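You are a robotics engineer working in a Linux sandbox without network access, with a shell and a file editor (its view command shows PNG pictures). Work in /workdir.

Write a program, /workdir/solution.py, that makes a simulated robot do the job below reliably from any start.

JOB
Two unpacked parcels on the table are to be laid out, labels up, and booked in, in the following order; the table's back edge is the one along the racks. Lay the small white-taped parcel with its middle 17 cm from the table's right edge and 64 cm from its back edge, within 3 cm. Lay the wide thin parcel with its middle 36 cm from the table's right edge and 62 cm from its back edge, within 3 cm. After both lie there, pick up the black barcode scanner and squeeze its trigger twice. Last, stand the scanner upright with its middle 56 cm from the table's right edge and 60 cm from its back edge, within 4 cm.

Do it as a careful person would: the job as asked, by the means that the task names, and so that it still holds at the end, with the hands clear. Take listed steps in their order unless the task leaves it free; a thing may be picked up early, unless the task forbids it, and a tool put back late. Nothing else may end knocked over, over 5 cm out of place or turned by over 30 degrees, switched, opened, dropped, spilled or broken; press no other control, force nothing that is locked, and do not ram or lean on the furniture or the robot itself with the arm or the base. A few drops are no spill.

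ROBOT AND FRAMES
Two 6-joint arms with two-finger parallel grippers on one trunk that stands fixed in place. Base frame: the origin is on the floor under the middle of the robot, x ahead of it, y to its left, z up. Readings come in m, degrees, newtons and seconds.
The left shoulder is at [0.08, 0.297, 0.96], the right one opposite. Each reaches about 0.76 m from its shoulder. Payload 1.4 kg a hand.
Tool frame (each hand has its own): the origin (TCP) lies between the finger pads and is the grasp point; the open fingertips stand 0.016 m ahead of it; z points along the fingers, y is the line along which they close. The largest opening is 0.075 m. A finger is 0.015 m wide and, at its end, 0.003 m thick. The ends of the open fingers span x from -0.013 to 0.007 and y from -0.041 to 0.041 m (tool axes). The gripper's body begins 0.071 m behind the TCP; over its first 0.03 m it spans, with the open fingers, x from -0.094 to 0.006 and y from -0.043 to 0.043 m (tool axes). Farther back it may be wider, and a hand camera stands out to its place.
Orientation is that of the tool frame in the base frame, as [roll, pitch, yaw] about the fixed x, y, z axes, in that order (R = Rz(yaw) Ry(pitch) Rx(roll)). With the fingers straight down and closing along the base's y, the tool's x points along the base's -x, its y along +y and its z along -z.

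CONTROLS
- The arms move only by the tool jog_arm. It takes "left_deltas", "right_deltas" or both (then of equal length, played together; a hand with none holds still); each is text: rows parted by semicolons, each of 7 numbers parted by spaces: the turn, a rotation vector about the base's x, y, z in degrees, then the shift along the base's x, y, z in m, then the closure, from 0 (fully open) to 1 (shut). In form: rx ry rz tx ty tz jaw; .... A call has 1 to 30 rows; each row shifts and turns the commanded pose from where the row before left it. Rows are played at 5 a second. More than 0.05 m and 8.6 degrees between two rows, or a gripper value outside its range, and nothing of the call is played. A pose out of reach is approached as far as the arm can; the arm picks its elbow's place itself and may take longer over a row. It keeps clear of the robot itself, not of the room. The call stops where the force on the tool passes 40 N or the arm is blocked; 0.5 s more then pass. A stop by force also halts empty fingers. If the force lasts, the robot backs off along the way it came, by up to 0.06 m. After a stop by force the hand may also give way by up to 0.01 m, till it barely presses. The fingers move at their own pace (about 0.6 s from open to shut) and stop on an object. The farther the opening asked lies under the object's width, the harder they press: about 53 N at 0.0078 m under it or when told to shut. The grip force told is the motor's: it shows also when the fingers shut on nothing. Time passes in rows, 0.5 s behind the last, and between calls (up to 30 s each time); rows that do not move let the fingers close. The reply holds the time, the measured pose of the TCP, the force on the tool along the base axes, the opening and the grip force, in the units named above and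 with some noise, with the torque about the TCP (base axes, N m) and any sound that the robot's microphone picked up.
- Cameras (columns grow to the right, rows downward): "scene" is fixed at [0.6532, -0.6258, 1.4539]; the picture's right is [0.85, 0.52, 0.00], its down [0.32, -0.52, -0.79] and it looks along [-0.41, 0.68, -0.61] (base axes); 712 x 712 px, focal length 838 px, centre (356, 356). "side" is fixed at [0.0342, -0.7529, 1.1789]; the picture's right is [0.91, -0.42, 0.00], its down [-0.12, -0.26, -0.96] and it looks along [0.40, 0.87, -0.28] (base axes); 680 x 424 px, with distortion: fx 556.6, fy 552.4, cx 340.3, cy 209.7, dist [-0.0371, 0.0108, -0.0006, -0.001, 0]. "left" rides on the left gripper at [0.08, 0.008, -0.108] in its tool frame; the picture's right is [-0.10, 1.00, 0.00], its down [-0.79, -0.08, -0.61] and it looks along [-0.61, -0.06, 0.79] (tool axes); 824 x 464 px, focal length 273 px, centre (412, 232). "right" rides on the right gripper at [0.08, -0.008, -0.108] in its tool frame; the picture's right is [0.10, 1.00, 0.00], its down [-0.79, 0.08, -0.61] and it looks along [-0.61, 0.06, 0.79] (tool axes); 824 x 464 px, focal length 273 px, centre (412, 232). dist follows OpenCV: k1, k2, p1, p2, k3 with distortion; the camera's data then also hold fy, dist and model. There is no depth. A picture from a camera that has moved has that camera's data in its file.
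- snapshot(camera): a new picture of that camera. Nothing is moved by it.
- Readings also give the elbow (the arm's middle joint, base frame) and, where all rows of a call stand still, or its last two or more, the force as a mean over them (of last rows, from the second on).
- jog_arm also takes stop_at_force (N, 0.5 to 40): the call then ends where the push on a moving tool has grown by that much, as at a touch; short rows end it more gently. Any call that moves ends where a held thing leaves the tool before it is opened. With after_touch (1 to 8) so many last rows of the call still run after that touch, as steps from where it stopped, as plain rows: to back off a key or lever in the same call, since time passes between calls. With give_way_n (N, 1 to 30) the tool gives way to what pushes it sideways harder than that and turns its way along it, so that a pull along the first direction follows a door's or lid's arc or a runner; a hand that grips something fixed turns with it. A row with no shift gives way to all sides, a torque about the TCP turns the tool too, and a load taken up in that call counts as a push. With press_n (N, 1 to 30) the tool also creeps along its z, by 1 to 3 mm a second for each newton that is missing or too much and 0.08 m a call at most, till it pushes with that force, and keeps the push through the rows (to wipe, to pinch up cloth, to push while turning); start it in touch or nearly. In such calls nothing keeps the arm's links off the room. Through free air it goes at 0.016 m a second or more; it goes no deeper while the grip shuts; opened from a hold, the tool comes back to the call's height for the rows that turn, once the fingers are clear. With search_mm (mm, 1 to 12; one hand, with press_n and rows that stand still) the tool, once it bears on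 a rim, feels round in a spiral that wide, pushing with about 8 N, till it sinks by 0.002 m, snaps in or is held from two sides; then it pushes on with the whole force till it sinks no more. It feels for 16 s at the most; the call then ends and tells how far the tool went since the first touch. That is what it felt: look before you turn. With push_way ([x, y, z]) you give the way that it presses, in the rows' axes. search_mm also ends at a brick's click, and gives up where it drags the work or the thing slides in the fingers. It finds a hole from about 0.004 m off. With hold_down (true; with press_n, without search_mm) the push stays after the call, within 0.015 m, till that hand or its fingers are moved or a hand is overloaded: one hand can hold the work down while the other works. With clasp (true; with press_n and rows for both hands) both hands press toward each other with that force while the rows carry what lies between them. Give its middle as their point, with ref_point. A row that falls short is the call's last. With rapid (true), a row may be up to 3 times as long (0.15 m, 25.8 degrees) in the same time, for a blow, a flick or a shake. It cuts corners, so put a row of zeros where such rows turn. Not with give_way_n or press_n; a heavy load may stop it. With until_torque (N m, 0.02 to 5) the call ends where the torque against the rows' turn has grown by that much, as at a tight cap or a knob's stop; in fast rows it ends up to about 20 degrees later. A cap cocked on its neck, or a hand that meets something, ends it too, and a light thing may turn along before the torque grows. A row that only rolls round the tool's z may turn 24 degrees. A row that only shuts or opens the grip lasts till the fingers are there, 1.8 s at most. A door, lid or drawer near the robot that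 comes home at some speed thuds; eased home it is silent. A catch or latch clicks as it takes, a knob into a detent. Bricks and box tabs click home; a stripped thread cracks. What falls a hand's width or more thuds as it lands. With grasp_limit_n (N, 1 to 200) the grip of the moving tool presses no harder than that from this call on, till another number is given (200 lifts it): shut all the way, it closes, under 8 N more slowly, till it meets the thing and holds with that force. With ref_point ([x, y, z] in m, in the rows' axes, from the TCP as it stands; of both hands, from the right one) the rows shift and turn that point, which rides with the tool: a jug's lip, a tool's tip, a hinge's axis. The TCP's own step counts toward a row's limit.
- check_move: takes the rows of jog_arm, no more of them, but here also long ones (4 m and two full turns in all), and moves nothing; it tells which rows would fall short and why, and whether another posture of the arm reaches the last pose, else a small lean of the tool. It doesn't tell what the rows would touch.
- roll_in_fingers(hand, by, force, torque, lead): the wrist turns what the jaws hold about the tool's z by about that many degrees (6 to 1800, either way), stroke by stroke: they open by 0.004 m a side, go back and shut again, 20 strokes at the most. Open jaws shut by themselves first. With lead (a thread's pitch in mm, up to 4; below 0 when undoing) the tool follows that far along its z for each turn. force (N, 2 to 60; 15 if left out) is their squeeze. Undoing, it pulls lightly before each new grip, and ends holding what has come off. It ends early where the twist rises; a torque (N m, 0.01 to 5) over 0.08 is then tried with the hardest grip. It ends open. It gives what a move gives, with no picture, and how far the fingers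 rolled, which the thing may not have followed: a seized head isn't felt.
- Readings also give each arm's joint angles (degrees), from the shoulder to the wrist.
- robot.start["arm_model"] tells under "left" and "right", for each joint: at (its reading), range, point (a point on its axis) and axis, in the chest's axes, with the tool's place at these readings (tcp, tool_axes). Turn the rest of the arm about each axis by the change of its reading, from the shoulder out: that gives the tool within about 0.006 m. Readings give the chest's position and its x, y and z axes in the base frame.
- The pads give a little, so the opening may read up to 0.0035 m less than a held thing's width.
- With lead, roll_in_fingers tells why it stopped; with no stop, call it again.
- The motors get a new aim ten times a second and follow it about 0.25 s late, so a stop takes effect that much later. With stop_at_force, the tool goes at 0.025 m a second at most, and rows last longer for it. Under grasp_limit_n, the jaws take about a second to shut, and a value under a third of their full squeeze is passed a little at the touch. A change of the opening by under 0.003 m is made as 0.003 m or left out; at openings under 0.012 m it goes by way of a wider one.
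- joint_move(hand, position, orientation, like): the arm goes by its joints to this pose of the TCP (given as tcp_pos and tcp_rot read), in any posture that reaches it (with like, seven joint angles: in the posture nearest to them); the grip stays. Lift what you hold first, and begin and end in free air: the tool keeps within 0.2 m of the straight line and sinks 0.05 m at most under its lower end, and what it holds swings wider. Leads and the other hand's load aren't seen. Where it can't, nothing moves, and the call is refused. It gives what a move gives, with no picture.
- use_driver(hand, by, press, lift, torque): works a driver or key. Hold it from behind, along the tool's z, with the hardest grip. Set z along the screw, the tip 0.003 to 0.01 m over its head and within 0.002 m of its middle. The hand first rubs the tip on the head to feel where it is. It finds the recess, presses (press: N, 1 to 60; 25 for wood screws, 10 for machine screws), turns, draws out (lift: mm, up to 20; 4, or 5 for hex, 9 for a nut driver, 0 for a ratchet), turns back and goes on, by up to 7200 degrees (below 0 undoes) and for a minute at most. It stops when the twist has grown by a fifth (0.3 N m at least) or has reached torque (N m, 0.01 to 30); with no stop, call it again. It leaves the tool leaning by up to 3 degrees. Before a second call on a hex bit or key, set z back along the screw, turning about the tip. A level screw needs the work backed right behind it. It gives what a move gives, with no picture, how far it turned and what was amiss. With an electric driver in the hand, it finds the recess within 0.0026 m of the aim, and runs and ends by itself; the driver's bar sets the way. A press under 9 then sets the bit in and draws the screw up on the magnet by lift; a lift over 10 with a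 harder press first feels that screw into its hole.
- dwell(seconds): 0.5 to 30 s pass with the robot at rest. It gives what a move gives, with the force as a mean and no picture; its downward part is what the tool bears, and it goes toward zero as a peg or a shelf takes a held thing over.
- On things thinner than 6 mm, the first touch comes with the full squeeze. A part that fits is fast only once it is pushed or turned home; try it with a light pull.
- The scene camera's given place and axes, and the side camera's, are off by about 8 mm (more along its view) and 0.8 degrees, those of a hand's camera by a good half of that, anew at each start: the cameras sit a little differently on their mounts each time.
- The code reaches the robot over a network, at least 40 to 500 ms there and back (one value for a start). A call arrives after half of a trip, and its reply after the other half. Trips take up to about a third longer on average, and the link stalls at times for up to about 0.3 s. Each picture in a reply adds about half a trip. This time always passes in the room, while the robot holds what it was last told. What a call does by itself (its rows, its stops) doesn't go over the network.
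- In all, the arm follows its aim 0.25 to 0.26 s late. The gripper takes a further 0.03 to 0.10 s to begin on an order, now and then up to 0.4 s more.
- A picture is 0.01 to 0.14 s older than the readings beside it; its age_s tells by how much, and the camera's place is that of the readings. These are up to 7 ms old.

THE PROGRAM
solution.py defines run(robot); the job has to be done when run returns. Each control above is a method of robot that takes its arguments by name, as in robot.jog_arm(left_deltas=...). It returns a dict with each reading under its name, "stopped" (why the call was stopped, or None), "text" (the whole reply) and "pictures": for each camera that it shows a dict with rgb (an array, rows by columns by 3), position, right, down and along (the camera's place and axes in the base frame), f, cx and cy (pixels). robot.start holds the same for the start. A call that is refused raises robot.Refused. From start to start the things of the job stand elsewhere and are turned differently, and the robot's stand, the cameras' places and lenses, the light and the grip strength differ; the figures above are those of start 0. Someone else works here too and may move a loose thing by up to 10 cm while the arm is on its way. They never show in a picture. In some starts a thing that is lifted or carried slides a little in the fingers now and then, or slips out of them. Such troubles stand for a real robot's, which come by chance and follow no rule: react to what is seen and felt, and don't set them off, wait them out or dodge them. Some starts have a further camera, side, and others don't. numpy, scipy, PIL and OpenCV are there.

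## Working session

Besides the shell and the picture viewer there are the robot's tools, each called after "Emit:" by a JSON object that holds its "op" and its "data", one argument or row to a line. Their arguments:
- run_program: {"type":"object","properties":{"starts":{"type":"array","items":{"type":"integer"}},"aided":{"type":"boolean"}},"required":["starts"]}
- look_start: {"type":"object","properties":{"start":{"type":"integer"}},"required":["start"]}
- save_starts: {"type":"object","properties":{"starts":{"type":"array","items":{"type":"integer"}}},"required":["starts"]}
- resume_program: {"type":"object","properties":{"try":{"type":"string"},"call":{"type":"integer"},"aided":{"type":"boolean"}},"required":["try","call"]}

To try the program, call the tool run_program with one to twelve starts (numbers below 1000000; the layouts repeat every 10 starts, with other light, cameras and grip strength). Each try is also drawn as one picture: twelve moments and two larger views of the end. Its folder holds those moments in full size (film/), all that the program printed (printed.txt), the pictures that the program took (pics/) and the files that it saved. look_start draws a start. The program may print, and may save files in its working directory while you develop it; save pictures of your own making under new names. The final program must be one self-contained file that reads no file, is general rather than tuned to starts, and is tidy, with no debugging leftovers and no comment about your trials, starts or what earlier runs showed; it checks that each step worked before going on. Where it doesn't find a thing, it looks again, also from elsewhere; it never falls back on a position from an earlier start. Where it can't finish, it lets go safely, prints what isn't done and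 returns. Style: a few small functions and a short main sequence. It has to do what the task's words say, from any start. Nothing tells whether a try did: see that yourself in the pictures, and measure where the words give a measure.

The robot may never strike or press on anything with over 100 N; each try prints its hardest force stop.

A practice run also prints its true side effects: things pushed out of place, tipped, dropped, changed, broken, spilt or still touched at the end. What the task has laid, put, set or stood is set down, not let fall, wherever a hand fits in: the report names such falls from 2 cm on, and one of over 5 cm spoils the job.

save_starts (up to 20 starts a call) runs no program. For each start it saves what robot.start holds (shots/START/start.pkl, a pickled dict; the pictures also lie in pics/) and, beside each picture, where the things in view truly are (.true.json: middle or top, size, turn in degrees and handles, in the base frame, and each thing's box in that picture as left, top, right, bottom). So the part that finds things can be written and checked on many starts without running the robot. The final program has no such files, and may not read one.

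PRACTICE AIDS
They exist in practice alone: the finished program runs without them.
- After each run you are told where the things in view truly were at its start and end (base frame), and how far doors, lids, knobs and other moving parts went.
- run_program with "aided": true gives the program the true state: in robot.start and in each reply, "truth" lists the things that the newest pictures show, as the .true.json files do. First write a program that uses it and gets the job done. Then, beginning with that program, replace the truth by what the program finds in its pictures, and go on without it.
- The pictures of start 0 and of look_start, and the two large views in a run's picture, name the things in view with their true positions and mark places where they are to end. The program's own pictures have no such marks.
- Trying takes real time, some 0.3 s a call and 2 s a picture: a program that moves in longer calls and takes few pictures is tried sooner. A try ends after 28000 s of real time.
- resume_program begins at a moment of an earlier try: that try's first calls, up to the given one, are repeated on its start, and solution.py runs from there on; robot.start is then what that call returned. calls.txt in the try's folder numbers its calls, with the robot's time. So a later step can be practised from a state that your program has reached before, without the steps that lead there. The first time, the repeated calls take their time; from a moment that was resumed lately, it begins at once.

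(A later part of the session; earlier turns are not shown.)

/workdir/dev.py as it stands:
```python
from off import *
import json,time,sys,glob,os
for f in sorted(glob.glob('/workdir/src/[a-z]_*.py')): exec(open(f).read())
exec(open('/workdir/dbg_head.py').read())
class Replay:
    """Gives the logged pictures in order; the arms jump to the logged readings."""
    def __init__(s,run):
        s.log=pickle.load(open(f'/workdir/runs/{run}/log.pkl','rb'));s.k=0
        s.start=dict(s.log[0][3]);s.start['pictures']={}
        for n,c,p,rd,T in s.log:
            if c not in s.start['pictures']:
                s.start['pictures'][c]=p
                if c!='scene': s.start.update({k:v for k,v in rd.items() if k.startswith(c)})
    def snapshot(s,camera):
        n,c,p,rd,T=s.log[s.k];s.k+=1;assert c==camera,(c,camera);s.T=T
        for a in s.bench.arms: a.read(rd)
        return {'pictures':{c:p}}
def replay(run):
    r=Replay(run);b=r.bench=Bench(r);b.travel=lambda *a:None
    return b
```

Emit:
{"op": "run_program", "data": {
  "starts": [100,101,102,103,104,105,106,107,108,109,110,111]
}}

```text
start 100: the program ran to its end; ended at 354 s after 185 calls; force stops 0; side effects: none; picture: runs/026_start100/film.png
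truly, at the start (base frame, m): slim white-taped parcel middle [0.489, 0.018, 0.777], turned 0.0 degrees; sorting table middle [0.674, 0.27, 0.375], turned -90.0 degrees; thin flat parcel middle [0.434, 0.138, 0.772], turned 0.0 degrees; barcode scanner middle [0.449, 0.277, 0.846], turned -79.0 degrees; barcode scanner trigger middle [0.416, 0.27, 0.875], turned to -0.0 degrees (shut 0.0, open 12.0)
truly, at the end (base frame, m): slim white-taped parcel middle [0.449, -0.194, 0.777], turned -1.0 degrees; sorting table middle [0.674, 0.27, 0.375], turned -90.0 degrees; thin flat parcel middle [0.463, 0.003, 0.772], turned 2.0 degrees; barcode scanner middle [0.482, 0.19, 0.846], turned -101.0 degrees; barcode scanner trigger middle [0.449, 0.196, 0.875], turned to -0.0 degrees (shut 0.0, open 12.0)
truly, parts that move: barcode scanner trigger turns from 0 (shut) to 12 (open) degrees: -0 at the start, -0 to 12 on the way, -0 at the end
Trouble: the scanner has slipped out of the fingers
Squeezed the trigger.
Squeezed the trigger.
The job is done.

start 101: the program ran to its end; ended at 351 s after 156 calls; force stops 0; side effects: none; picture: runs/026_start101/film.png
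truly, at the start (base frame, m): slim white-taped parcel middle [0.403, -0.161, 0.777], turned 0.0 degrees; sorting table middle [0.724, 0.22, 0.375], turned -90.0 degrees; thin flat parcel middle [0.432, 0.045, 0.772], turned 0.0 degrees; barcode scanner middle [0.452, 0.193, 0.846], turned -173.0 degrees; barcode scanner trigger middle [0.448, 0.226, 0.875], turned to -0.0 degrees (shut 0.0, open 12.0)
truly, at the end (base frame, m): slim white-taped parcel middle [0.498, -0.245, 0.777], turned -1.0 degrees; sorting table middle [0.724, 0.22, 0.375], turned -90.0 degrees; thin flat parcel middle [0.516, -0.051, 0.772], turned -2.0 degrees; barcode scanner middle [0.531, 0.145, 0.846], turned -110.0 degrees; barcode scanner trigger middle [0.5, 0.157, 0.875], turned to -0.0 degrees (shut 0.0, open 12.0)
truly, parts that move: barcode scanner trigger turns from 0 (shut) to 12 (open) degrees: -0 at the start, -0 to 12 on the way, -0 at the end
Squeezed the trigger.
Squeezed the trigger.
The job is done.

start 102: the program ran to its end; ended at 309 s after 157 calls; force stops 0; side effects: none; picture: runs/026_start102/film.png
truly, at the start (base frame, m): slim white-taped parcel middle [0.485, -0.134, 0.777], turned 0.0 degrees; sorting table middle [0.774, 0.22, 0.375], turned -90.0 degrees; thin flat parcel middle [0.551, 0.136, 0.772], turned 0.0 degrees; barcode scanner middle [0.634, 0.361, 0.846], turned -72.0 degrees; barcode scanner trigger middle [0.602, 0.35, 0.875], turned to -0.0 degrees (shut 0.0, open 12.0)
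truly, at the end (base frame, m): slim white-taped parcel middle [0.547, -0.245, 0.777], turned -1.0 degrees; sorting table middle [0.774, 0.22, 0.375], turned -90.0 degrees; thin flat parcel middle [0.561, -0.054, 0.772], turned 0.0 degrees; barcode scanner middle [0.585, 0.142, 0.846], turned -111.0 degrees; barcode scanner trigger middle [0.554, 0.154, 0.875], turned to -0.0 degrees (shut 0.0, open 12.0)
truly, parts that move: barcode scanner trigger turns from 0 (shut) to 12 (open) degrees: -0 at the start, -0 to 12 on the way, -0 at the end
Squeezed the trigger.
Squeezed the trigger.
The job is done.

start 103: the program ran to its end; ended at 400 s after 174 calls; force stops 0; side effects: none; picture: runs/026_start103/film.png
truly, at the start (base frame, m): slim white-taped parcel middle [0.548, -0.072, 0.777], turned 0.0 degrees; sorting table middle [0.774, 0.22, 0.375], turned -90.0 degrees; thin flat parcel middle [0.46, 0.068, 0.772], turned 0.0 degrees; barcode scanner middle [0.555, 0.222, 0.846], turned -178.0 degrees; barcode scanner trigger middle [0.554, 0.255, 0.875], turned to -0.0 degrees (shut 0.0, open 12.0)
truly, at the end (base frame, m): slim white-taped parcel middle [0.545, -0.248, 0.777], turned -2.0 degrees; sorting table middle [0.774, 0.22, 0.375], turned -90.0 degrees; thin flat parcel middle [0.556, -0.051, 0.772], turned -1.0 degrees; barcode scanner middle [0.582, 0.138, 0.846], turned 69.0 degrees; barcode scanner trigger middle [0.613, 0.127, 0.875], turned to -0.0 degrees (shut 0.0, open 12.0)
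truly, parts that move: barcode scanner trigger turns from 0 (shut) to 12 (open) degrees: -0 at the start, -0 to 12 on the way, -0 at the end
Squeezed the trigger.
Squeezed the trigger.
The job is done.

start 104: the program ran to its end; ended at 322 s after 175 calls; force stops 0; side effects: none; picture: runs/026_start104/film.png
truly, at the start (base frame, m): slim white-taped parcel middle [0.342, 0.032, 0.777], turned 0.0 degrees; sorting table middle [0.674, 0.22, 0.375], turned -90.0 degrees; thin flat parcel middle [0.45, 0.159, 0.772], turned 0.0 degrees; barcode scanner middle [0.494, 0.279, 0.846], turned 95.0 degrees; barcode scanner trigger middle [0.527, 0.282, 0.875], turned to -0.0 degrees (shut 0.0, open 12.0)
truly, at the end (base frame, m): slim white-taped parcel middle [0.453, -0.247, 0.777], turned -3.0 degrees; sorting table middle [0.674, 0.22, 0.375], turned -90.0 degrees; thin flat parcel middle [0.465, -0.054, 0.772], turned -1.0 degrees; barcode scanner middle [0.481, 0.148, 0.846], turned 71.0 degrees; barcode scanner trigger middle [0.513, 0.137, 0.875], turned to -0.0 degrees (shut 0.0, open 12.0)
truly, parts that move: barcode scanner trigger turns from 0 (shut) to 12 (open) degrees: -0 at the start, -0 to 12 on the way, -0 at the end
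Squeezed the trigger.
Squeezed the trigger.
The job is done.

start 105: the program ran to its end; ended at 399 s after 200 calls; force stops 0; side effects: none; picture: runs/026_start105/film.png
truly, at the start (base frame, m): slim white-taped parcel middle [0.456, -0.145, 0.777], turned 0.0 degrees; sorting table middle [0.774, 0.17, 0.375], turned -90.0 degrees; thin flat parcel middle [0.556, 0.11, 0.772], turned 0.0 degrees; barcode scanner middle [0.518, 0.32, 0.846], turned -171.0 degrees; barcode scanner trigger middle [0.513, 0.353, 0.875], turned to -0.0 degrees (shut 0.0, open 12.0)
truly, at the end (base frame, m): slim white-taped parcel middle [0.543, -0.3, 0.777], turned -2.0 degrees; sorting table middle [0.774, 0.17, 0.375], turned -90.0 degrees; thin flat parcel middle [0.564, -0.111, 0.772], turned -1.0 degrees; barcode scanner middle [0.578, 0.091, 0.846], turned 70.0 degrees; barcode scanner trigger middle [0.61, 0.079, 0.875], turned to -0.0 degrees (shut 0.0, open 12.0)
truly, parts that move: barcode scanner trigger turns from 0 (shut) to 12 (open) degrees: -0 at the start, -0 to 12 on the way, -0 at the end
Squeezed the trigger.
Squeezed the trigger.
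The job is done.

start 106: the program ran to its end; ended at 370 s after 156 calls; force stops 0; side effects: none; picture: runs/026_start106/film.png
truly, at the start (base frame, m): slim white-taped parcel middle [0.514, -0.131, 0.777], turned 0.0 degrees; sorting table middle [0.674, 0.22, 0.375], turned -90.0 degrees; thin flat parcel middle [0.486, 0.039, 0.772], turned 0.0 degrees; barcode scanner middle [0.488, 0.39, 0.846], turned 20.0 degrees; barcode scanner trigger middle [0.499, 0.358, 0.875], turned to -0.0 degrees (shut 0.0, open 12.0)
truly, at the end (base frame, m): slim white-taped parcel middle [0.446, -0.246, 0.777], turned 0.0 degrees; sorting table middle [0.674, 0.22, 0.375], turned -90.0 degrees; thin flat parcel middle [0.463, -0.045, 0.772], turned 1.0 degrees; barcode scanner middle [0.486, 0.143, 0.846], turned 70.0 degrees; barcode scanner trigger middle [0.517, 0.132, 0.875], turned to -0.0 degrees (shut 0.0, open 12.0)
truly, parts that move: barcode scanner trigger turns from 0 (shut) to 12 (open) degrees: -0 at the start, -0 to 12 on the way, -0 at the end
Squeezed the trigger.
Squeezed the trigger.
The job is done.

start 107: the program ran to its end; ended at 390 s after 175 calls; force stops 0; side effects: none; picture: runs/026_start107/film.png
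truly, at the start (base frame, m): slim white-taped parcel middle [0.472, 0.011, 0.777], turned 0.0 degrees; sorting table middle [0.724, 0.22, 0.375], turned -90.0 degrees; thin flat parcel middle [0.544, 0.16, 0.772], turned 0.0 degrees; barcode scanner middle [0.504, 0.288, 0.846], turned 86.0 degrees; barcode scanner trigger middle [0.537, 0.285, 0.875], turned to -0.0 degrees (shut 0.0, open 12.0)
truly, at the end (base frame, m): slim white-taped parcel middle [0.498, -0.247, 0.777], turned -2.0 degrees; sorting table middle [0.724, 0.22, 0.375], turned -90.0 degrees; thin flat parcel middle [0.513, -0.053, 0.772], turned 3.0 degrees; barcode scanner middle [0.532, 0.15, 0.846], turned 69.0 degrees; barcode scanner trigger middle [0.563, 0.138, 0.875], turned to -0.0 degrees (shut 0.0, open 12.0)
truly, parts that move: barcode scanner trigger turns from 0 (shut) to 12 (open) degrees: -0 at the start, -0 to 12 on the way, -0 at the end
Squeezed the trigger.
Squeezed the trigger.
The job is done.

start 108: the program ran to its end; ended at 308 s after 151 calls; force stops 0; side effects: none; picture: runs/026_start108/film.png
truly, at the start (base frame, m): slim white-taped parcel middle [0.506, -0.173, 0.777], turned 0.0 degrees; sorting table middle [0.724, 0.17, 0.375], turned -90.0 degrees; thin flat parcel middle [0.43, 0.091, 0.772], turned 0.0 degrees; barcode scanner middle [0.385, 0.253, 0.846], turned 48.0 degrees; barcode scanner trigger middle [0.41, 0.231, 0.875], turned to -0.0 degrees (shut 0.0, open 12.0)
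truly, at the end (base frame, m): slim white-taped parcel middle [0.501, -0.304, 0.777], turned -1.0 degrees; sorting table middle [0.724, 0.17, 0.375], turned -90.0 degrees; thin flat parcel middle [0.514, -0.106, 0.772], turned -1.0 degrees; barcode scanner middle [0.53, 0.093, 0.846], turned 69.0 degrees; barcode scanner trigger middle [0.561, 0.081, 0.875], turned to -0.0 degrees (shut 0.0, open 12.0)
truly, parts that move: barcode scanner trigger turns from 0 (shut) to 12 (open) degrees: -0 at the start, -0 to 12 on the way, -0 at the end
Squeezed the trigger.
Squeezed the trigger.
The job is done.

start 109: the program ran to its end; ended at 434 s after 194 calls; force stops 0; side effects: none; picture: runs/026_start109/film.png
truly, at the start (base frame, m): slim white-taped parcel middle [0.369, -0.039, 0.777], turned 0.0 degrees; sorting table middle [0.674, 0.22, 0.375], turned -90.0 degrees; thin flat parcel middle [0.362, 0.089, 0.772], turned 0.0 degrees; barcode scanner middle [0.448, 0.437, 0.846], turned 18.0 degrees; barcode scanner trigger middle [0.458, 0.405, 0.875], turned to -0.0 degrees (shut 0.0, open 12.0)
truly, at the end (base frame, m): slim white-taped parcel middle [0.447, -0.241, 0.777], turned -1.0 degrees; sorting table middle [0.674, 0.22, 0.375], turned -90.0 degrees; thin flat parcel middle [0.46, -0.043, 0.772], turned -1.0 degrees; barcode scanner middle [0.482, 0.146, 0.846], turned 70.0 degrees; barcode scanner trigger middle [0.514, 0.135, 0.875], turned to -0.0 degrees (shut 0.0, open 12.0)
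truly, parts that move: barcode scanner trigger turns from 0 (shut) to 12 (open) degrees: -0 at the start, -0 to 12 on the way, -0 at the end
Squeezed the trigger.
Squeezed the trigger.
The job is done.

start 110: the program ran to its end; ended at 291 s after 149 calls; force stops 0; side effects: none; picture: runs/026_start110/film.png
truly, at the start (base frame, m): slim white-taped parcel middle [0.489, 0.018, 0.777], turned 0.0 degrees; sorting table middle [0.674, 0.27, 0.375], turned -90.0 degrees; thin flat parcel middle [0.434, 0.138, 0.772], turned 0.0 degrees; barcode scanner middle [0.449, 0.277, 0.846], turned -79.0 degrees; barcode scanner trigger middle [0.416, 0.27, 0.875], turned to -0.0 degrees (shut 0.0, open 12.0)
truly, at the end (base frame, m): slim white-taped parcel middle [0.446, -0.201, 0.777], turned 0.0 degrees; sorting table middle [0.674, 0.27, 0.375], turned -90.0 degrees; thin flat parcel middle [0.466, -0.01, 0.772], turned 0.0 degrees; barcode scanner middle [0.48, 0.194, 0.846], turned -100.0 degrees; barcode scanner trigger middle [0.447, 0.2, 0.875], turned to -0.0 degrees (shut 0.0, open 12.0)
truly, parts that move: barcode scanner trigger turns from 0 (shut) to 12 (open) degrees: -0 at the start, -0 to 12 on the way, -0 at the end
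Squeezed the trigger.
Squeezed the trigger.
The job is done.

start 111: the program ran to its end; ended at 322 s after 161 calls; force stops 0; side effects: none; picture: runs/026_start111/film.png
truly, at the start (base frame, m): slim white-taped parcel middle [0.403, -0.161, 0.777], turned 0.0 degrees; sorting table middle [0.724, 0.22, 0.375], turned -90.0 degrees; thin flat parcel middle [0.432, 0.045, 0.772], turned 0.0 degrees; barcode scanner middle [0.452, 0.193, 0.846], turned -173.0 degrees; barcode scanner trigger middle [0.448, 0.226, 0.875], turned to -0.0 degrees (shut 0.0, open 12.0)
truly, at the end (base frame, m): slim white-taped parcel middle [0.494, -0.246, 0.777], turned -2.0 degrees; sorting table middle [0.724, 0.22, 0.375], turned -90.0 degrees; thin flat parcel middle [0.517, -0.054, 0.772], turned -1.0 degrees; barcode scanner middle [0.533, 0.142, 0.846], turned -110.0 degrees; barcode scanner trigger middle [0.502, 0.153, 0.875], turned to -0.0 degrees (shut 0.0, open 12.0)
truly, parts that move: barcode scanner trigger turns from 0 (shut) to 12 (open) degrees: -0 at the start, -0 to 12 on the way, -0 at the end
Squeezed the trigger.
Squeezed the trigger.
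The job is done.
```

View /workdir/runs/026_start100/film.png

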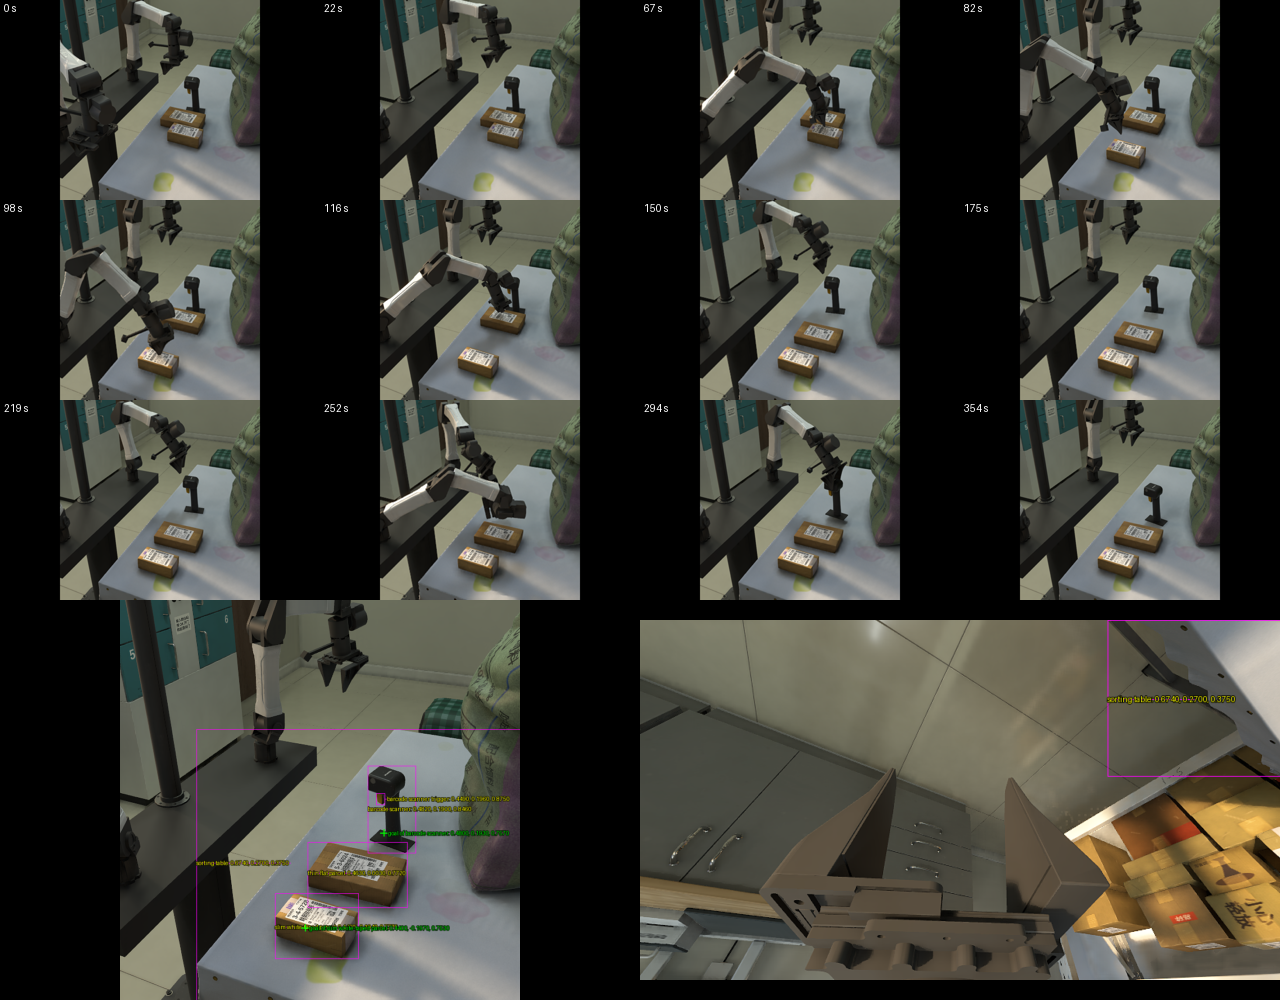

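```bash
cd /workdir && ls runs/026_start100 runs/026_start100/pics | head -30 | tr '\n' ' '; cat runs/026_start100/printed.txt; awk '$2>150 && $2<260' runs/026_start100/calls.txt | tr '\n' ';'
```

```text
runs/026_start100: calls.txt film film.png pics printed.txt solution.py  runs/026_start100/pics: 000_left.json 000_left.png 000_right.json 000_right.png 000_scene.json 000_scene.png 000_side.json 000_side.png 005_left.json 005_left.png 010_right.json 010_right.png 015_scene.json 015_scene.png 022_left.json 022_left.png 023_right.json 023_right.png 031_scene.json 031_scene.png 032_right.json Trouble: the scanner has slipped out of the fingers
Squeezed the trigger.
Squeezed the trigger.
The job is done.
83 151.1 s jog_arm;84 151.9 s jog_arm;85 151.9 s snapshot;86 152.1 s snapshot;87 154.5 s jog_arm;88 155.3 s jog_arm;89 156.2 s jog_arm;90 156.9 s jog_arm;91 157.0 s snapshot;92 157.1 s snapshot;93 159.6 s jog_arm;94 160.4 s jog_arm;95 161.1 s jog_arm;96 163.5 s jog_arm;97 166.3 s jog_arm;98 167.3 s jog_arm;99 168.1 s jog_arm;100 174.5 s jog_arm;101 175.2 s jog_arm;102 176.2 s jog_arm;103 177.0 s jog_arm;104 178.0 s jog_arm;105 178.7 s jog_arm;106 178.8 s snapshot;107 183.3 s jog_arm;108 184.1 s jog_arm;109 188.5 s jog_arm;110 189.3 s jog_arm;111 189.3 s snapshot;112 189.4 s snapshot;113 211.4 s jog_arm;114 212.2 s jog_arm;115 214.1 s jog_arm;116 218.3 s jog_arm;117 219.1 s jog_arm;118 219.1 s snapshot;119 219.3 s snapshot;120 221.7 s jog_arm;121 222.5 s jog_arm;122 222.5 s snapshot;123 222.7 s snapshot;124 225.0 s jog_arm;125 227.4 s jog_arm;126 229.6 s jog_arm;127 230.3 s jog_arm;128 230.4 s snapshot;129 230.5 s snapshot;130 235.9 s jog_arm;131 236.7 s jog_arm;132 238.7 s jog_arm;133 238.7 s snapshot;134 238.8 s snapshot;135 246.2 s jog_arm;136 252.4 s jog_arm;137 253.2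 s jog_arm;138 253.3 s snapshot;139 253.4 s snapshot;140 253.5 s snapshot;141 256.0 s jog_arm;142 256.8 s jog_arm;143 257.6 s jog_arm;144 258.4 s jog_arm;145 258.4 s snapshot;146 258.5 s snapshot;147 258.7 s snapshot;
```

Emit:
{"op": "run_program", "data": {
  "starts": [212,213,214,215,216,217,218,219,220,221,222,223]
}}

```text
start 212: the program ran to its end; ended at 358 s after 190 calls; force stops 0; side effects: none; picture: runs/027_start212/film.png
truly, at the start (base frame, m): slim white-taped parcel middle [0.485, -0.134, 0.777], turned 0.0 degrees; sorting table middle [0.774, 0.22, 0.375], turned -90.0 degrees; thin flat parcel middle [0.551, 0.136, 0.772], turned 0.0 degrees; barcode scanner middle [0.634, 0.361, 0.846], turned -72.0 degrees; barcode scanner trigger middle [0.602, 0.35, 0.875], turned to -0.0 degrees (shut 0.0, open 12.0)
truly, at the end (base frame, m): slim white-taped parcel middle [0.549, -0.258, 0.777], turned -1.0 degrees; sorting table middle [0.774, 0.22, 0.375], turned -90.0 degrees; thin flat parcel middle [0.562, -0.066, 0.772], turned -2.0 degrees; barcode scanner middle [0.581, 0.138, 0.846], turned -110.0 degrees; barcode scanner trigger middle [0.549, 0.149, 0.875], turned to -0.0 degrees (shut 0.0, open 12.0)
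truly, parts that move: barcode scanner trigger turns from 0 (shut) to 12 (open) degrees: -0 at the start, -0 to 12 on the way, -0 at the end
Trouble: the scanner has slipped out of the fingers
Squeezed the trigger.
Squeezed the trigger.
The job is done.

start 213: the program ran to its end; ended at 401 s after 194 calls; force stops 0; side effects: none; picture: runs/027_start213/film.png
truly, at the start (base frame, m): slim white-taped parcel middle [0.548, -0.072, 0.777], turned 0.0 degrees; sorting table middle [0.774, 0.22, 0.375], turned -90.0 degrees; thin flat parcel middle [0.46, 0.068, 0.772], turned 0.0 degrees; barcode scanner middle [0.555, 0.222, 0.846], turned -177.0 degrees; barcode scanner trigger middle [0.554, 0.255, 0.875], turned to -0.0 degrees (shut 0.0, open 12.0)
truly, at the end (base frame, m): slim white-taped parcel middle [0.546, -0.247, 0.777], turned -1.0 degrees; sorting table middle [0.774, 0.22, 0.375], turned -90.0 degrees; thin flat parcel middle [0.565, -0.05, 0.772], turned 4.0 degrees; barcode scanner middle [0.578, 0.142, 0.846], turned 69.0 degrees; barcode scanner trigger middle [0.609, 0.13, 0.875], turned to -0.0 degrees (shut 0.0, open 12.0)
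truly, parts that move: barcode scanner trigger turns from 0 (shut) to 12 (open) degrees: -0 at the start, -0 to 12 on the way, -0 at the end
Squeezed the trigger.
Squeezed the trigger.
The job is done.

start 214: the program ran to its end; ended at 330 s after 165 calls; force stops 0; side effects: none; picture: runs/027_start214/film.png
truly, at the start (base frame, m): slim white-taped parcel middle [0.342, 0.032, 0.777], turned 0.0 degrees; sorting table middle [0.674, 0.22, 0.375], turned -90.0 degrees; thin flat parcel middle [0.45, 0.159, 0.772], turned 0.0 degrees; barcode scanner middle [0.494, 0.279, 0.846], turned 95.0 degrees; barcode scanner trigger middle [0.527, 0.282, 0.875], turned to -0.0 degrees (shut 0.0, open 12.0)
truly, at the end (base frame, m): slim white-taped parcel middle [0.449, -0.251, 0.777], turned -2.0 degrees; sorting table middle [0.674, 0.22, 0.375], turned -90.0 degrees; thin flat parcel middle [0.465, -0.053, 0.772], turned -1.0 degrees; barcode scanner middle [0.478, 0.148, 0.846], turned 71.0 degrees; barcode scanner trigger middle [0.51, 0.137, 0.875], turned to -0.0 degrees (shut 0.0, open 12.0)
truly, parts that move: barcode scanner trigger turns from 0 (shut) to 12 (open) degrees: -0 at the start, -0 to 12 on the way, -0 at the end
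Squeezed the trigger.
Squeezed the trigger.
The job is done.

start 215: the program ran to its end; ended at 374 s after 199 calls; force stops 0; side effects: none; picture: runs/027_start215/film.png
truly, at the start (base frame, m): slim white-taped parcel middle [0.456, -0.145, 0.777], turned 0.0 degrees; sorting table middle [0.774, 0.17, 0.375], turned -90.0 degrees; thin flat parcel middle [0.556, 0.11, 0.772], turned 0.0 degrees; barcode scanner middle [0.518, 0.32, 0.846], turned -171.0 degrees
truly, at the end (base frame, m): slim white-taped parcel middle [0.546, -0.295, 0.777], turned -1.0 degrees; sorting table middle [0.774, 0.17, 0.375], turned -90.0 degrees; thin flat parcel middle [0.564, -0.11, 0.772], turned -1.0 degrees; barcode scanner middle [0.58, 0.09, 0.846], turned 69.0 degrees; barcode scanner trigger middle [0.611, 0.078, 0.875], turned to -0.0 degrees (shut 0.0, open 12.0)
truly, parts that move: barcode scanner trigger turns from 0 (shut) to 12 (open) degrees: -0 at the start, -0 to 12 on the way, -0 at the end
Squeezed the trigger.
Squeezed the trigger.
The job is done.

start 216: the program ran to its end; ended at 361 s after 177 calls; force stops 0; side effects: none; picture: runs/027_start216/film.png
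truly, at the start (base frame, m): slim white-taped parcel middle [0.514, -0.131, 0.777], turned 0.0 degrees; sorting table middle [0.674, 0.22, 0.375], turned -90.0 degrees; thin flat parcel middle [0.486, 0.039, 0.772], turned 0.0 degrees; barcode scanner middle [0.488, 0.39, 0.846], turned 20.0 degrees; barcode scanner trigger middle [0.499, 0.358, 0.875], turned to -0.0 degrees (shut 0.0, open 12.0)
truly, at the end (base frame, m): slim white-taped parcel middle [0.446, -0.246, 0.777], turned 0.0 degrees; sorting table middle [0.674, 0.22, 0.375], turned -90.0 degrees; thin flat parcel middle [0.46, -0.057, 0.772], turned -1.0 degrees; barcode scanner middle [0.482, 0.144, 0.846], turned 71.0 degrees; barcode scanner trigger middle [0.514, 0.133, 0.875], turned to -0.0 degrees (shut 0.0, open 12.0)
truly, parts that move: barcode scanner trigger turns from 0 (shut) to 12 (open) degrees: -0 at the start, -0 to 12 on the way, -0 at the end
Squeezed the trigger.
Squeezed the trigger.
The job is done.

start 217: the program ran to its end; ended at 338 s after 161 calls; force stops 0; side effects: none; picture: runs/027_start217/film.png
truly, at the start (base frame, m): slim white-taped parcel middle [0.472, 0.011, 0.777], turned 0.0 degrees; sorting table middle [0.724, 0.22, 0.375], turned -90.0 degrees; thin flat parcel middle [0.544, 0.16, 0.772], turned 0.0 degrees; barcode scanner middle [0.504, 0.288, 0.846], turned 86.0 degrees; barcode scanner trigger middle [0.537, 0.285, 0.875], turned to -0.0 degrees (shut 0.0, open 12.0)
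truly, at the end (base frame, m): slim white-taped parcel middle [0.499, -0.246, 0.777], turned -2.0 degrees; sorting table middle [0.724, 0.22, 0.375], turned -90.0 degrees; thin flat parcel middle [0.509, -0.053, 0.772], turned 6.0 degrees; barcode scanner middle [0.528, 0.147, 0.846], turned 70.0 degrees; barcode scanner trigger middle [0.559, 0.135, 0.875], turned to -0.0 degrees (shut 0.0, open 12.0)
truly, parts that move: barcode scanner trigger turns from 0 (shut) to 12 (open) degrees: -0 at the start, -0 to 12 on the way, -0 at the end
Squeezed the trigger.
Squeezed the trigger.
The job is done.

start 218: the program ran to its end; ended at 334 s after 166 calls; force stops 0; side effects: none; picture: runs/027_start218/film.png
truly, at the start (base frame, m): slim white-taped parcel middle [0.506, -0.173, 0.777], turned 0.0 degrees; sorting table middle [0.724, 0.17, 0.375], turned -90.0 degrees; thin flat parcel middle [0.43, 0.091, 0.772], turned 0.0 degrees; barcode scanner middle [0.385, 0.253, 0.846], turned 48.0 degrees; barcode scanner trigger middle [0.41, 0.231, 0.875], turned to -0.0 degrees (shut 0.0, open 12.0)
truly, at the end (base frame, m): slim white-taped parcel middle [0.498, -0.299, 0.777], turned -1.0 degrees; sorting table middle [0.724, 0.17, 0.375], turned -90.0 degrees; thin flat parcel middle [0.512, -0.098, 0.772], turned -1.0 degrees; barcode scanner middle [0.532, 0.092, 0.846], turned 70.0 degrees; barcode scanner trigger middle [0.563, 0.08, 0.875], turned to -0.0 degrees (shut 0.0, open 12.0)
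truly, parts that move: barcode scanner trigger turns from 0 (shut) to 12 (open) degrees: -0 at the start, -0 to 12 on the way, -0 at the end
Squeezed the trigger.
Squeezed the trigger.
The job is done.

start 219: the program ran to its end; ended at 349 s after 186 calls; force stops 0; side effects: none; picture: runs/027_start219/film.png
truly, at the start (base frame, m): slim white-taped parcel middle [0.369, -0.039, 0.777], turned 0.0 degrees; sorting table middle [0.674, 0.22, 0.375], turned -90.0 degrees; thin flat parcel middle [0.362, 0.089, 0.772], turned 0.0 degrees; barcode scanner middle [0.448, 0.437, 0.846], turned 18.0 degrees; barcode scanner trigger middle [0.458, 0.405, 0.875], turned to -0.0 degrees (shut 0.0, open 12.0)
truly, at the end (base frame, m): slim white-taped parcel middle [0.454, -0.248, 0.777], turned -2.0 degrees; sorting table middle [0.674, 0.22, 0.375], turned -90.0 degrees; thin flat parcel middle [0.465, -0.053, 0.772], turned -1.0 degrees; barcode scanner middle [0.484, 0.145, 0.846], turned 69.0 degrees; barcode scanner trigger middle [0.515, 0.133, 0.875], turned to -0.0 degrees (shut 0.0, open 12.0)
truly, parts that move: barcode scanner trigger turns from 0 (shut) to 12 (open) degrees: -0 at the start, -0 to 12 on the way, -0 at the end
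Squeezed the trigger.
Squeezed the trigger.
The job is done.

start 220: the program ran to its end; ended at 395 s after 184 calls; force stops 0; side effects: none; picture: runs/027_start220/film.png
truly, at the start (base frame, m): slim white-taped parcel middle [0.489, 0.018, 0.777], turned 0.0 degrees; sorting table middle [0.674, 0.27, 0.375], turned -90.0 degrees; thin flat parcel middle [0.434, 0.138, 0.772], turned 0.0 degrees; barcode scanner middle [0.449, 0.277, 0.846], turned -79.0 degrees; barcode scanner trigger middle [0.416, 0.27, 0.875], turned to -0.0 degrees (shut 0.0, open 12.0)
truly, at the end (base frame, m): slim white-taped parcel middle [0.447, -0.197, 0.777], turned -1.0 degrees; sorting table middle [0.674, 0.27, 0.375], turned -90.0 degrees; thin flat parcel middle [0.466, -0.01, 0.772], turned 0.0 degrees; barcode scanner middle [0.482, 0.192, 0.846], turned -100.0 degrees; barcode scanner trigger middle [0.449, 0.198, 0.875], turned to -0.0 degrees (shut 0.0, open 12.0)
truly, parts that move: barcode scanner trigger turns from 0 (shut) to 12 (open) degrees: -0 at the start, -0 to 12 on the way, -0 at the end
Trouble: the scanner has slipped out of the fingers
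Squeezed the trigger.
Squeezed the trigger.
The job is done.

start 221: the program ran to its end; ended at 308 s after 149 calls; force stops 0; side effects: none; picture: runs/027_start221/film.png
truly, at the start (base frame, m): slim white-taped parcel middle [0.403, -0.161, 0.777], turned 0.0 degrees; sorting table middle [0.724, 0.22, 0.375], turned -90.0 degrees; thin flat parcel middle [0.432, 0.045, 0.772], turned 0.0 degrees; barcode scanner middle [0.452, 0.193, 0.846], turned -173.0 degrees; barcode scanner trigger middle [0.448, 0.226, 0.875], turned to -0.0 degrees (shut 0.0, open 12.0)
truly, at the end (base frame, m): slim white-taped parcel middle [0.496, -0.245, 0.777], turned -1.0 degrees; sorting table middle [0.724, 0.22, 0.375], turned -90.0 degrees; thin flat parcel middle [0.516, -0.063, 0.772], turned -1.0 degrees; barcode scanner middle [0.53, 0.142, 0.846], turned -111.0 degrees; barcode scanner trigger middle [0.498, 0.154, 0.875], turned to -0.0 degrees (shut 0.0, open 12.0)
truly, parts that move: barcode scanner trigger turns from 0 (shut) to 12 (open) degrees: -0 at the start, -0 to 12 on the way, -0 at the end
Squeezed the trigger.
Squeezed the trigger.
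The job is done.

start 222: the program ran to its end; ended at 327 s after 175 calls; force stops 0; side effects: none; picture: runs/027_start222/film.png
truly, at the start (base frame, m): slim white-taped parcel middle [0.485, -0.134, 0.777], turned 0.0 degrees; sorting table middle [0.774, 0.22, 0.375], turned -90.0 degrees; thin flat parcel middle [0.551, 0.136, 0.772], turned 0.0 degrees; barcode scanner middle [0.634, 0.361, 0.846], turned -71.0 degrees; barcode scanner trigger middle [0.602, 0.35, 0.875], turned to -0.0 degrees (shut 0.0, open 12.0)
truly, at the end (base frame, m): slim white-taped parcel middle [0.545, -0.248, 0.777], turned -1.0 degrees; sorting table middle [0.774, 0.22, 0.375], turned -90.0 degrees; thin flat parcel middle [0.561, -0.06, 0.772], turned -2.0 degrees; barcode scanner middle [0.578, 0.146, 0.846], turned -111.0 degrees; barcode scanner trigger middle [0.546, 0.158, 0.875], turned to -0.0 degrees (shut 0.0, open 12.0)
truly, parts that move: barcode scanner trigger turns from 0 (shut) to 12 (open) degrees: -0 at the start, -0 to 12 on the way, -0 at the end
Squeezed the trigger.
Squeezed the trigger.
The job is done.

start 223: the program ran to its end; ended at 364 s after 204 calls; force stops 0; side effects: none; picture: runs/027_start223/film.png
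truly, at the start (base frame, m): slim white-taped parcel middle [0.548, -0.072, 0.777], turned 0.0 degrees; sorting table middle [0.774, 0.22, 0.375], turned -90.0 degrees; thin flat parcel middle [0.46, 0.068, 0.772], turned 0.0 degrees; barcode scanner middle [0.555, 0.222, 0.846], turned -178.0 degrees; barcode scanner trigger middle [0.554, 0.255, 0.875], turned to -0.0 degrees (shut 0.0, open 12.0)
truly, at the end (base frame, m): slim white-taped parcel middle [0.547, -0.251, 0.777], turned -1.0 degrees; sorting table middle [0.774, 0.22, 0.375], turned -90.0 degrees; thin flat parcel middle [0.56, -0.058, 0.772], turned 0.0 degrees; barcode scanner middle [0.583, 0.139, 0.846], turned 70.0 degrees; barcode scanner trigger middle [0.614, 0.128, 0.875], turned to -0.0 degrees (shut 0.0, open 12.0)
truly, parts that move: barcode scanner trigger turns from 0 (shut) to 12 (open) degrees: -0 at the start, -0 to 12 on the way, -0 at the end
Squeezed the trigger.
Squeezed the trigger.
The job is done.
```

Emit:
{"op": "run_program", "data": {
  "starts": [3324,3325,3326,3327,3328,3329,3330,3331,3332,3333,3334,3335]
}}

```text
start 3324: the program ran to its end; ended at 349 s after 181 calls; force stops 0; side effects: none; picture: runs/028_start3324/film.png
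truly, at the start (base frame, m): slim white-taped parcel middle [0.342, 0.032, 0.777], turned 0.0 degrees; sorting table middle [0.674, 0.22, 0.375], turned -90.0 degrees; thin flat parcel middle [0.45, 0.159, 0.772], turned 0.0 degrees; barcode scanner middle [0.494, 0.279, 0.846], turned 95.0 degrees; barcode scanner trigger middle [0.527, 0.282, 0.875], turned to -0.0 degrees (shut 0.0, open 12.0)
truly, at the end (base frame, m): slim white-taped parcel middle [0.447, -0.247, 0.777], turned -1.0 degrees; sorting table middle [0.674, 0.22, 0.375], turned -90.0 degrees; thin flat parcel middle [0.466, -0.057, 0.772], turned -1.0 degrees; barcode scanner middle [0.484, 0.147, 0.846], turned 71.0 degrees; barcode scanner trigger middle [0.516, 0.136, 0.875], turned to -0.0 degrees (shut 0.0, open 12.0)
truly, parts that move: barcode scanner trigger turns from 0 (shut) to 12 (open) degrees: -0 at the start, -0 to 12 on the way, -0 at the end
Squeezed the trigger.
Squeezed the trigger.
The job is done.

start 3325: the program ran to its end; ended at 395 s after 175 calls; force stops 0; side effects: none; picture: runs/028_start3325/film.png
truly, at the start (base frame, m): slim white-taped parcel middle [0.456, -0.145, 0.777], turned 0.0 degrees; sorting table middle [0.774, 0.17, 0.375], turned -90.0 degrees; thin flat parcel middle [0.556, 0.11, 0.772], turned 0.0 degrees; barcode scanner middle [0.518, 0.32, 0.846], turned -171.0 degrees; barcode scanner trigger middle [0.513, 0.353, 0.875], turned to -0.0 degrees (shut 0.0, open 12.0)
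truly, at the end (base frame, m): slim white-taped parcel middle [0.535, -0.3, 0.777], turned -1.0 degrees; sorting table middle [0.774, 0.17, 0.375], turned -90.0 degrees; thin flat parcel middle [0.561, -0.11, 0.772], turned -2.0 degrees; barcode scanner middle [0.481, 0.33, 0.846], turned 155.0 degrees; barcode scanner trigger middle [0.495, 0.361, 0.875], turned to -0.0 degrees (shut 0.0, open 12.0)
truly, parts that move: barcode scanner trigger turns from 0 (shut) to 12 (open) degrees: -0 at the start, -0 to -0 on the way, -0 at the end
Trouble: the scanner has slipped out of the fingers
Trouble: the table, the parcels and the scanner are not all to be seen
Not done: squeeze the trigger twice, stand the scanner on its place, check the result

start 3326: the program ran to its end; ended at 407 s after 216 calls; force stops 0; side effects: none; picture: runs/028_start3326/film.png
truly, at the start (base frame, m): slim white-taped parcel middle [0.514, -0.131, 0.777], turned 0.0 degrees; sorting table middle [0.674, 0.22, 0.375], turned -90.0 degrees; thin flat parcel middle [0.486, 0.039, 0.772], turned 0.0 degrees; barcode scanner middle [0.488, 0.39, 0.846], turned 20.0 degrees; barcode scanner trigger middle [0.499, 0.358, 0.875], turned to -0.0 degrees (shut 0.0, open 12.0)
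truly, at the end (base frame, m): slim white-taped parcel middle [0.441, -0.252, 0.777], turned -1.0 degrees; sorting table middle [0.674, 0.22, 0.375], turned -90.0 degrees; thin flat parcel middle [0.463, -0.06, 0.772], turned 0.0 degrees; barcode scanner middle [0.485, 0.14, 0.846], turned 70.0 degrees; barcode scanner trigger middle [0.516, 0.128, 0.875], turned to -0.0 degrees (shut 0.0, open 12.0)
truly, parts that move: barcode scanner trigger turns from 0 (shut) to 12 (open) degrees: -0 at the start, -0 to 12 on the way, -0 at the end
Trouble: the scanner has slipped out of the fingers
Squeezed the trigger.
Squeezed the trigger.
The job is done.

start 3327: the program ran to its end; ended at 326 s after 175 calls; force stops 0; side effects: none; picture: runs/028_start3327/film.png
truly, at the start (base frame, m): slim white-taped parcel middle [0.472, 0.011, 0.777], turned 0.0 degrees; sorting table middle [0.724, 0.22, 0.375], turned -90.0 degrees; thin flat parcel middle [0.544, 0.16, 0.772], turned 0.0 degrees; barcode scanner middle [0.504, 0.288, 0.846], turned 86.0 degrees; barcode scanner trigger middle [0.537, 0.285, 0.875], turned to -0.0 degrees (shut 0.0, open 12.0)
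truly, at the end (base frame, m): slim white-taped parcel middle [0.498, -0.249, 0.777], turned -2.0 degrees; sorting table middle [0.724, 0.22, 0.375], turned -90.0 degrees; thin flat parcel middle [0.513, -0.059, 0.772], turned -1.0 degrees; barcode scanner middle [0.531, 0.142, 0.846], turned 70.0 degrees; barcode scanner trigger middle [0.563, 0.13, 0.875], turned to -0.0 degrees (shut 0.0, open 12.0)
truly, parts that move: barcode scanner trigger turns from 0 (shut) to 12 (open) degrees: -0 at the start, -0 to 12 on the way, -0 at the end
Squeezed the trigger.
Squeezed the trigger.
The job is done.

start 3328: the program ran to its end; ended at 361 s after 167 calls; force stops 0; side effects: none; picture: runs/028_start3328/film.png
truly, at the start (base frame, m): slim white-taped parcel middle [0.506, -0.173, 0.777], turned 0.0 degrees; sorting table middle [0.724, 0.17, 0.375], turned -90.0 degrees; thin flat parcel middle [0.43, 0.091, 0.772], turned 0.0 degrees; barcode scanner middle [0.385, 0.253, 0.846], turned 48.0 degrees; barcode scanner trigger middle [0.41, 0.231, 0.875], turned to -0.0 degrees (shut 0.0, open 12.0)
truly, at the end (base frame, m): slim white-taped parcel middle [0.493, -0.296, 0.777], turned -1.0 degrees; sorting table middle [0.724, 0.17, 0.375], turned -90.0 degrees; thin flat parcel middle [0.516, -0.108, 0.772], turned -2.0 degrees; barcode scanner middle [0.531, 0.092, 0.846], turned 70.0 degrees; barcode scanner trigger middle [0.563, 0.081, 0.875], turned to -0.0 degrees (shut 0.0, open 12.0)
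truly, parts that move: barcode scanner trigger turns from 0 (shut) to 12 (open) degrees: -0 at the start, -0 to 12 on the way, -0 at the end
Squeezed the trigger.
Squeezed the trigger.
The job is done.

start 3329: the program ran to its end; ended at 367 s after 176 calls; force stops 0; side effects: none; picture: runs/028_start3329/film.png
truly, at the start (base frame, m): slim white-taped parcel middle [0.369, -0.039, 0.777], turned 0.0 degrees; sorting table middle [0.674, 0.22, 0.375], turned -90.0 degrees; thin flat parcel middle [0.362, 0.089, 0.772], turned 0.0 degrees; barcode scanner middle [0.448, 0.437, 0.846], turned 18.0 degrees; barcode scanner trigger middle [0.458, 0.405, 0.875], turned to -0.0 degrees (shut 0.0, open 12.0)
truly, at the end (base frame, m): slim white-taped parcel middle [0.451, -0.252, 0.777], turned -2.0 degrees; sorting table middle [0.674, 0.22, 0.375], turned -90.0 degrees; thin flat parcel middle [0.467, -0.057, 0.772], turned -2.0 degrees; barcode scanner middle [0.483, 0.144, 0.846], turned 71.0 degrees; barcode scanner trigger middle [0.514, 0.133, 0.875], turned to -0.0 degrees (shut 0.0, open 12.0)
truly, parts that move: barcode scanner trigger turns from 0 (shut) to 12 (open) degrees: -0 at the start, -0 to 12 on the way, -0 at the end
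Squeezed the trigger.
Squeezed the trigger.
The job is done.

start 3330: the program ran to its end; ended at 352 s after 148 calls; force stops 0; side effects: none; picture: runs/028_start3330/film.png
truly, at the start (base frame, m): slim white-taped parcel middle [0.489, 0.018, 0.777], turned 0.0 degrees; sorting table middle [0.674, 0.27, 0.375], turned -90.0 degrees; thin flat parcel middle [0.434, 0.138, 0.772], turned 0.0 degrees; barcode scanner middle [0.449, 0.277, 0.846], turned -79.0 degrees; barcode scanner trigger middle [0.416, 0.27, 0.875], turned to -0.0 degrees (shut 0.0, open 12.0)
truly, at the end (base frame, m): slim white-taped parcel middle [0.451, -0.196, 0.777], turned -1.0 degrees; sorting table middle [0.674, 0.27, 0.375], turned -90.0 degrees; thin flat parcel middle [0.467, -0.008, 0.772], turned -1.0 degrees; barcode scanner middle [0.486, 0.193, 0.846], turned -99.0 degrees; barcode scanner trigger middle [0.453, 0.198, 0.875], turned to -0.0 degrees (shut 0.0, open 12.0)
truly, parts that move: barcode scanner trigger turns from 0 (shut) to 12 (open) degrees: -0 at the start, -0 to 12 on the way, -0 at the end
Squeezed the trigger.
Squeezed the trigger.
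The job is done.

start 3331: the program ran to its end; ended at 382 s after 157 calls; force stops 0; side effects: none; picture: runs/028_start3331/film.png
truly, at the start (base frame, m): slim white-taped parcel middle [0.403, -0.161, 0.777], turned 0.0 degrees; sorting table middle [0.724, 0.22, 0.375], turned -90.0 degrees; thin flat parcel middle [0.432, 0.045, 0.772], turned 0.0 degrees; barcode scanner middle [0.452, 0.193, 0.846], turned -173.0 degrees; barcode scanner trigger middle [0.448, 0.226, 0.875], turned to -0.0 degrees (shut 0.0, open 12.0)
truly, at the end (base frame, m): slim white-taped parcel middle [0.498, -0.247, 0.777], turned -1.0 degrees; sorting table middle [0.724, 0.22, 0.375], turned -90.0 degrees; thin flat parcel middle [0.52, -0.064, 0.772], turned -1.0 degrees; barcode scanner middle [0.53, 0.142, 0.846], turned -111.0 degrees; barcode scanner trigger middle [0.499, 0.154, 0.875], turned to -0.0 degrees (shut 0.0, open 12.0)
truly, parts that move: barcode scanner trigger turns from 0 (shut) to 12 (open) degrees: -0 at the start, -0 to 12 on the way, -0 at the end
Squeezed the trigger.
Squeezed the trigger.
The job is done.

start 3332: the program ran to its end; ended at 340 s after 170 calls; force stops 0; side effects: none; picture: runs/028_start3332/film.png
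truly, at the start (base frame, m): slim white-taped parcel middle [0.485, -0.134, 0.777], turned 0.0 degrees; sorting table middle [0.774, 0.22, 0.375], turned -90.0 degrees; thin flat parcel middle [0.551, 0.136, 0.772], turned 0.0 degrees; barcode scanner middle [0.634, 0.361, 0.846], turned -72.0 degrees; barcode scanner trigger middle [0.602, 0.35, 0.875], turned to -0.0 degrees (shut 0.0, open 12.0)
truly, at the end (base frame, m): slim white-taped parcel middle [0.549, -0.25, 0.777], turned 0.0 degrees; sorting table middle [0.774, 0.22, 0.375], turned -90.0 degrees; thin flat parcel middle [0.559, -0.053, 0.772], turned -1.0 degrees; barcode scanner middle [0.582, 0.139, 0.846], turned -109.0 degrees; barcode scanner trigger middle [0.551, 0.15, 0.875], turned to -0.0 degrees (shut 0.0, open 12.0)
truly, parts that move: barcode scanner trigger turns from 0 (shut) to 12 (open) degrees: -0 at the start, -0 to 12 on the way, -0 at the end
Squeezed the trigger.
Squeezed the trigger.
The job is done.

start 3333: the program ran to its end; ended at 389 s after 201 calls; force stops 0; side effects: none; picture: runs/028_start3333/film.png
truly, at the start (base frame, m): slim white-taped parcel middle [0.548, -0.072, 0.777], turned 0.0 degrees; sorting table middle [0.774, 0.22, 0.375], turned -90.0 degrees; thin flat parcel middle [0.46, 0.068, 0.772], turned 0.0 degrees; barcode scanner middle [0.555, 0.222, 0.846], turned -178.0 degrees; barcode scanner trigger middle [0.554, 0.255, 0.875], turned to -0.0 degrees (shut 0.0, open 12.0)
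truly, at the end (base frame, m): slim white-taped parcel middle [0.544, -0.247, 0.777], turned -1.0 degrees; sorting table middle [0.774, 0.22, 0.375], turned -90.0 degrees; thin flat parcel middle [0.557, -0.059, 0.772], turned -1.0 degrees; barcode scanner middle [0.576, 0.143, 0.846], turned -110.0 degrees; barcode scanner trigger middle [0.545, 0.154, 0.875], turned to -0.0 degrees (shut 0.0, open 12.0)
truly, parts that move: barcode scanner trigger turns from 0 (shut) to 12 (open) degrees: -0 at the start, -0 to 12 on the way, -0 at the end
Squeezed the trigger.
Squeezed the trigger.
The job is done.

start 3334: the program ran to its end; ended at 362 s after 165 calls; force stops 0; side effects: none; picture: runs/028_start3334/film.png
truly, at the start (base frame, m): slim white-taped parcel middle [0.342, 0.032, 0.777], turned 0.0 degrees; sorting table middle [0.674, 0.22, 0.375], turned -90.0 degrees; thin flat parcel middle [0.45, 0.159, 0.772], turned 0.0 degrees; barcode scanner middle [0.494, 0.279, 0.846], turned 95.0 degrees; barcode scanner trigger middle [0.527, 0.282, 0.875], turned to -0.0 degrees (shut 0.0, open 12.0)
truly, at the end (base frame, m): slim white-taped parcel middle [0.449, -0.256, 0.777], turned 0.0 degrees; sorting table middle [0.674, 0.22, 0.375], turned -90.0 degrees; thin flat parcel middle [0.467, -0.052, 0.772], turned 1.0 degrees; barcode scanner middle [0.486, 0.141, 0.846], turned 71.0 degrees; barcode scanner trigger middle [0.518, 0.131, 0.875], turned to -0.0 degrees (shut 0.0, open 12.0)
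truly, parts that move: barcode scanner trigger turns from 0 (shut) to 12 (open) degrees: -0 at the start, -0 to 12 on the way, -0 at the end
Squeezed the trigger.
Squeezed the trigger.
The job is done.

start 3335: the program ran to its end; ended at 371 s after 186 calls; force stops 0; side effects: none; picture: runs/028_start3335/film.png
truly, at the start (base frame, m): slim white-taped parcel middle [0.456, -0.145, 0.777], turned 0.0 degrees; sorting table middle [0.774, 0.17, 0.375], turned -90.0 degrees; thin flat parcel middle [0.556, 0.11, 0.772], turned 0.0 degrees; barcode scanner middle [0.518, 0.32, 0.846], turned -171.0 degrees; barcode scanner trigger middle [0.513, 0.353, 0.875], turned to -0.0 degrees (shut 0.0, open 12.0)
truly, at the end (base frame, m): slim white-taped parcel middle [0.546, -0.281, 0.777], turned -1.0 degrees; sorting table middle [0.774, 0.17, 0.375], turned -90.0 degrees; thin flat parcel middle [0.559, -0.107, 0.772], turned -2.0 degrees; barcode scanner middle [0.582, 0.097, 0.846], turned 70.0 degrees; barcode scanner trigger middle [0.613, 0.085, 0.875], turned to -0.0 degrees (shut 0.0, open 12.0)
truly, parts that move: barcode scanner trigger turns from 0 (shut) to 12 (open) degrees: -0 at the start, -0 to 12 on the way, -0 at the end
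Squeezed the trigger.
Squeezed the trigger.
The job is done.
```

```bash
cd /workdir && ls runs/028_start3325/pics/*.png | tail -12 | xargs -n1 basename | tr '\n' ' '; python3 - <<'EOF'
import cv2, glob, numpy as np
f=sorted(glob.glob('runs/028_start3325/pics/*.png'))[-9:]
R=[np.hstack([cv2.resize(im,None,fx=360/im.shape[0],fy=360/im.shape[0],interpolation=cv2.INTER_AREA) for im in map(cv2.imread,f[k:k+3])]) for k in (0,3,6)]
cv2.imwrite('view/s3325.png',np.vstack(R))
EOF
cat off.py | head -40; cat t_sv.py | head -30
```

```text
146_left.png 148_scene.png 149_left.png 163_scene.png 168_left.png 169_right.png 175_scene.png 180_left.png 181_right.png 187_scene.png 192_left.png 193_right.png import pickle,numpy as np
np.set_printoptions(precision=4,suppress=True,linewidth=200)
class Fake:
    def __init__(s,n): s.start=pickle.load(open(f'/workdir/shots/{n}/start.pkl','rb'))
from dev import *
import cProfile,pstats
for run in sorted(glob.glob('runs/011_*')):
    b=replay(run[5:])
    for a in b.arms: b.calibrate(a)
    pr=cProfile.Profile();pr.enable()
    sights,edges,score,shares,views=b.survey(8)
    pr.disable()
    print(run,errors(b),flush=True)
    for a in b.arms: a.robot=None
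    T=b.robot.T;b.robot=None;b.travel=None
    pickle.dump((b,views,T),open(run+'/state.pkl','wb'))
pstats.Stats(pr).sort_stats('tottime').print_stats(10)
```

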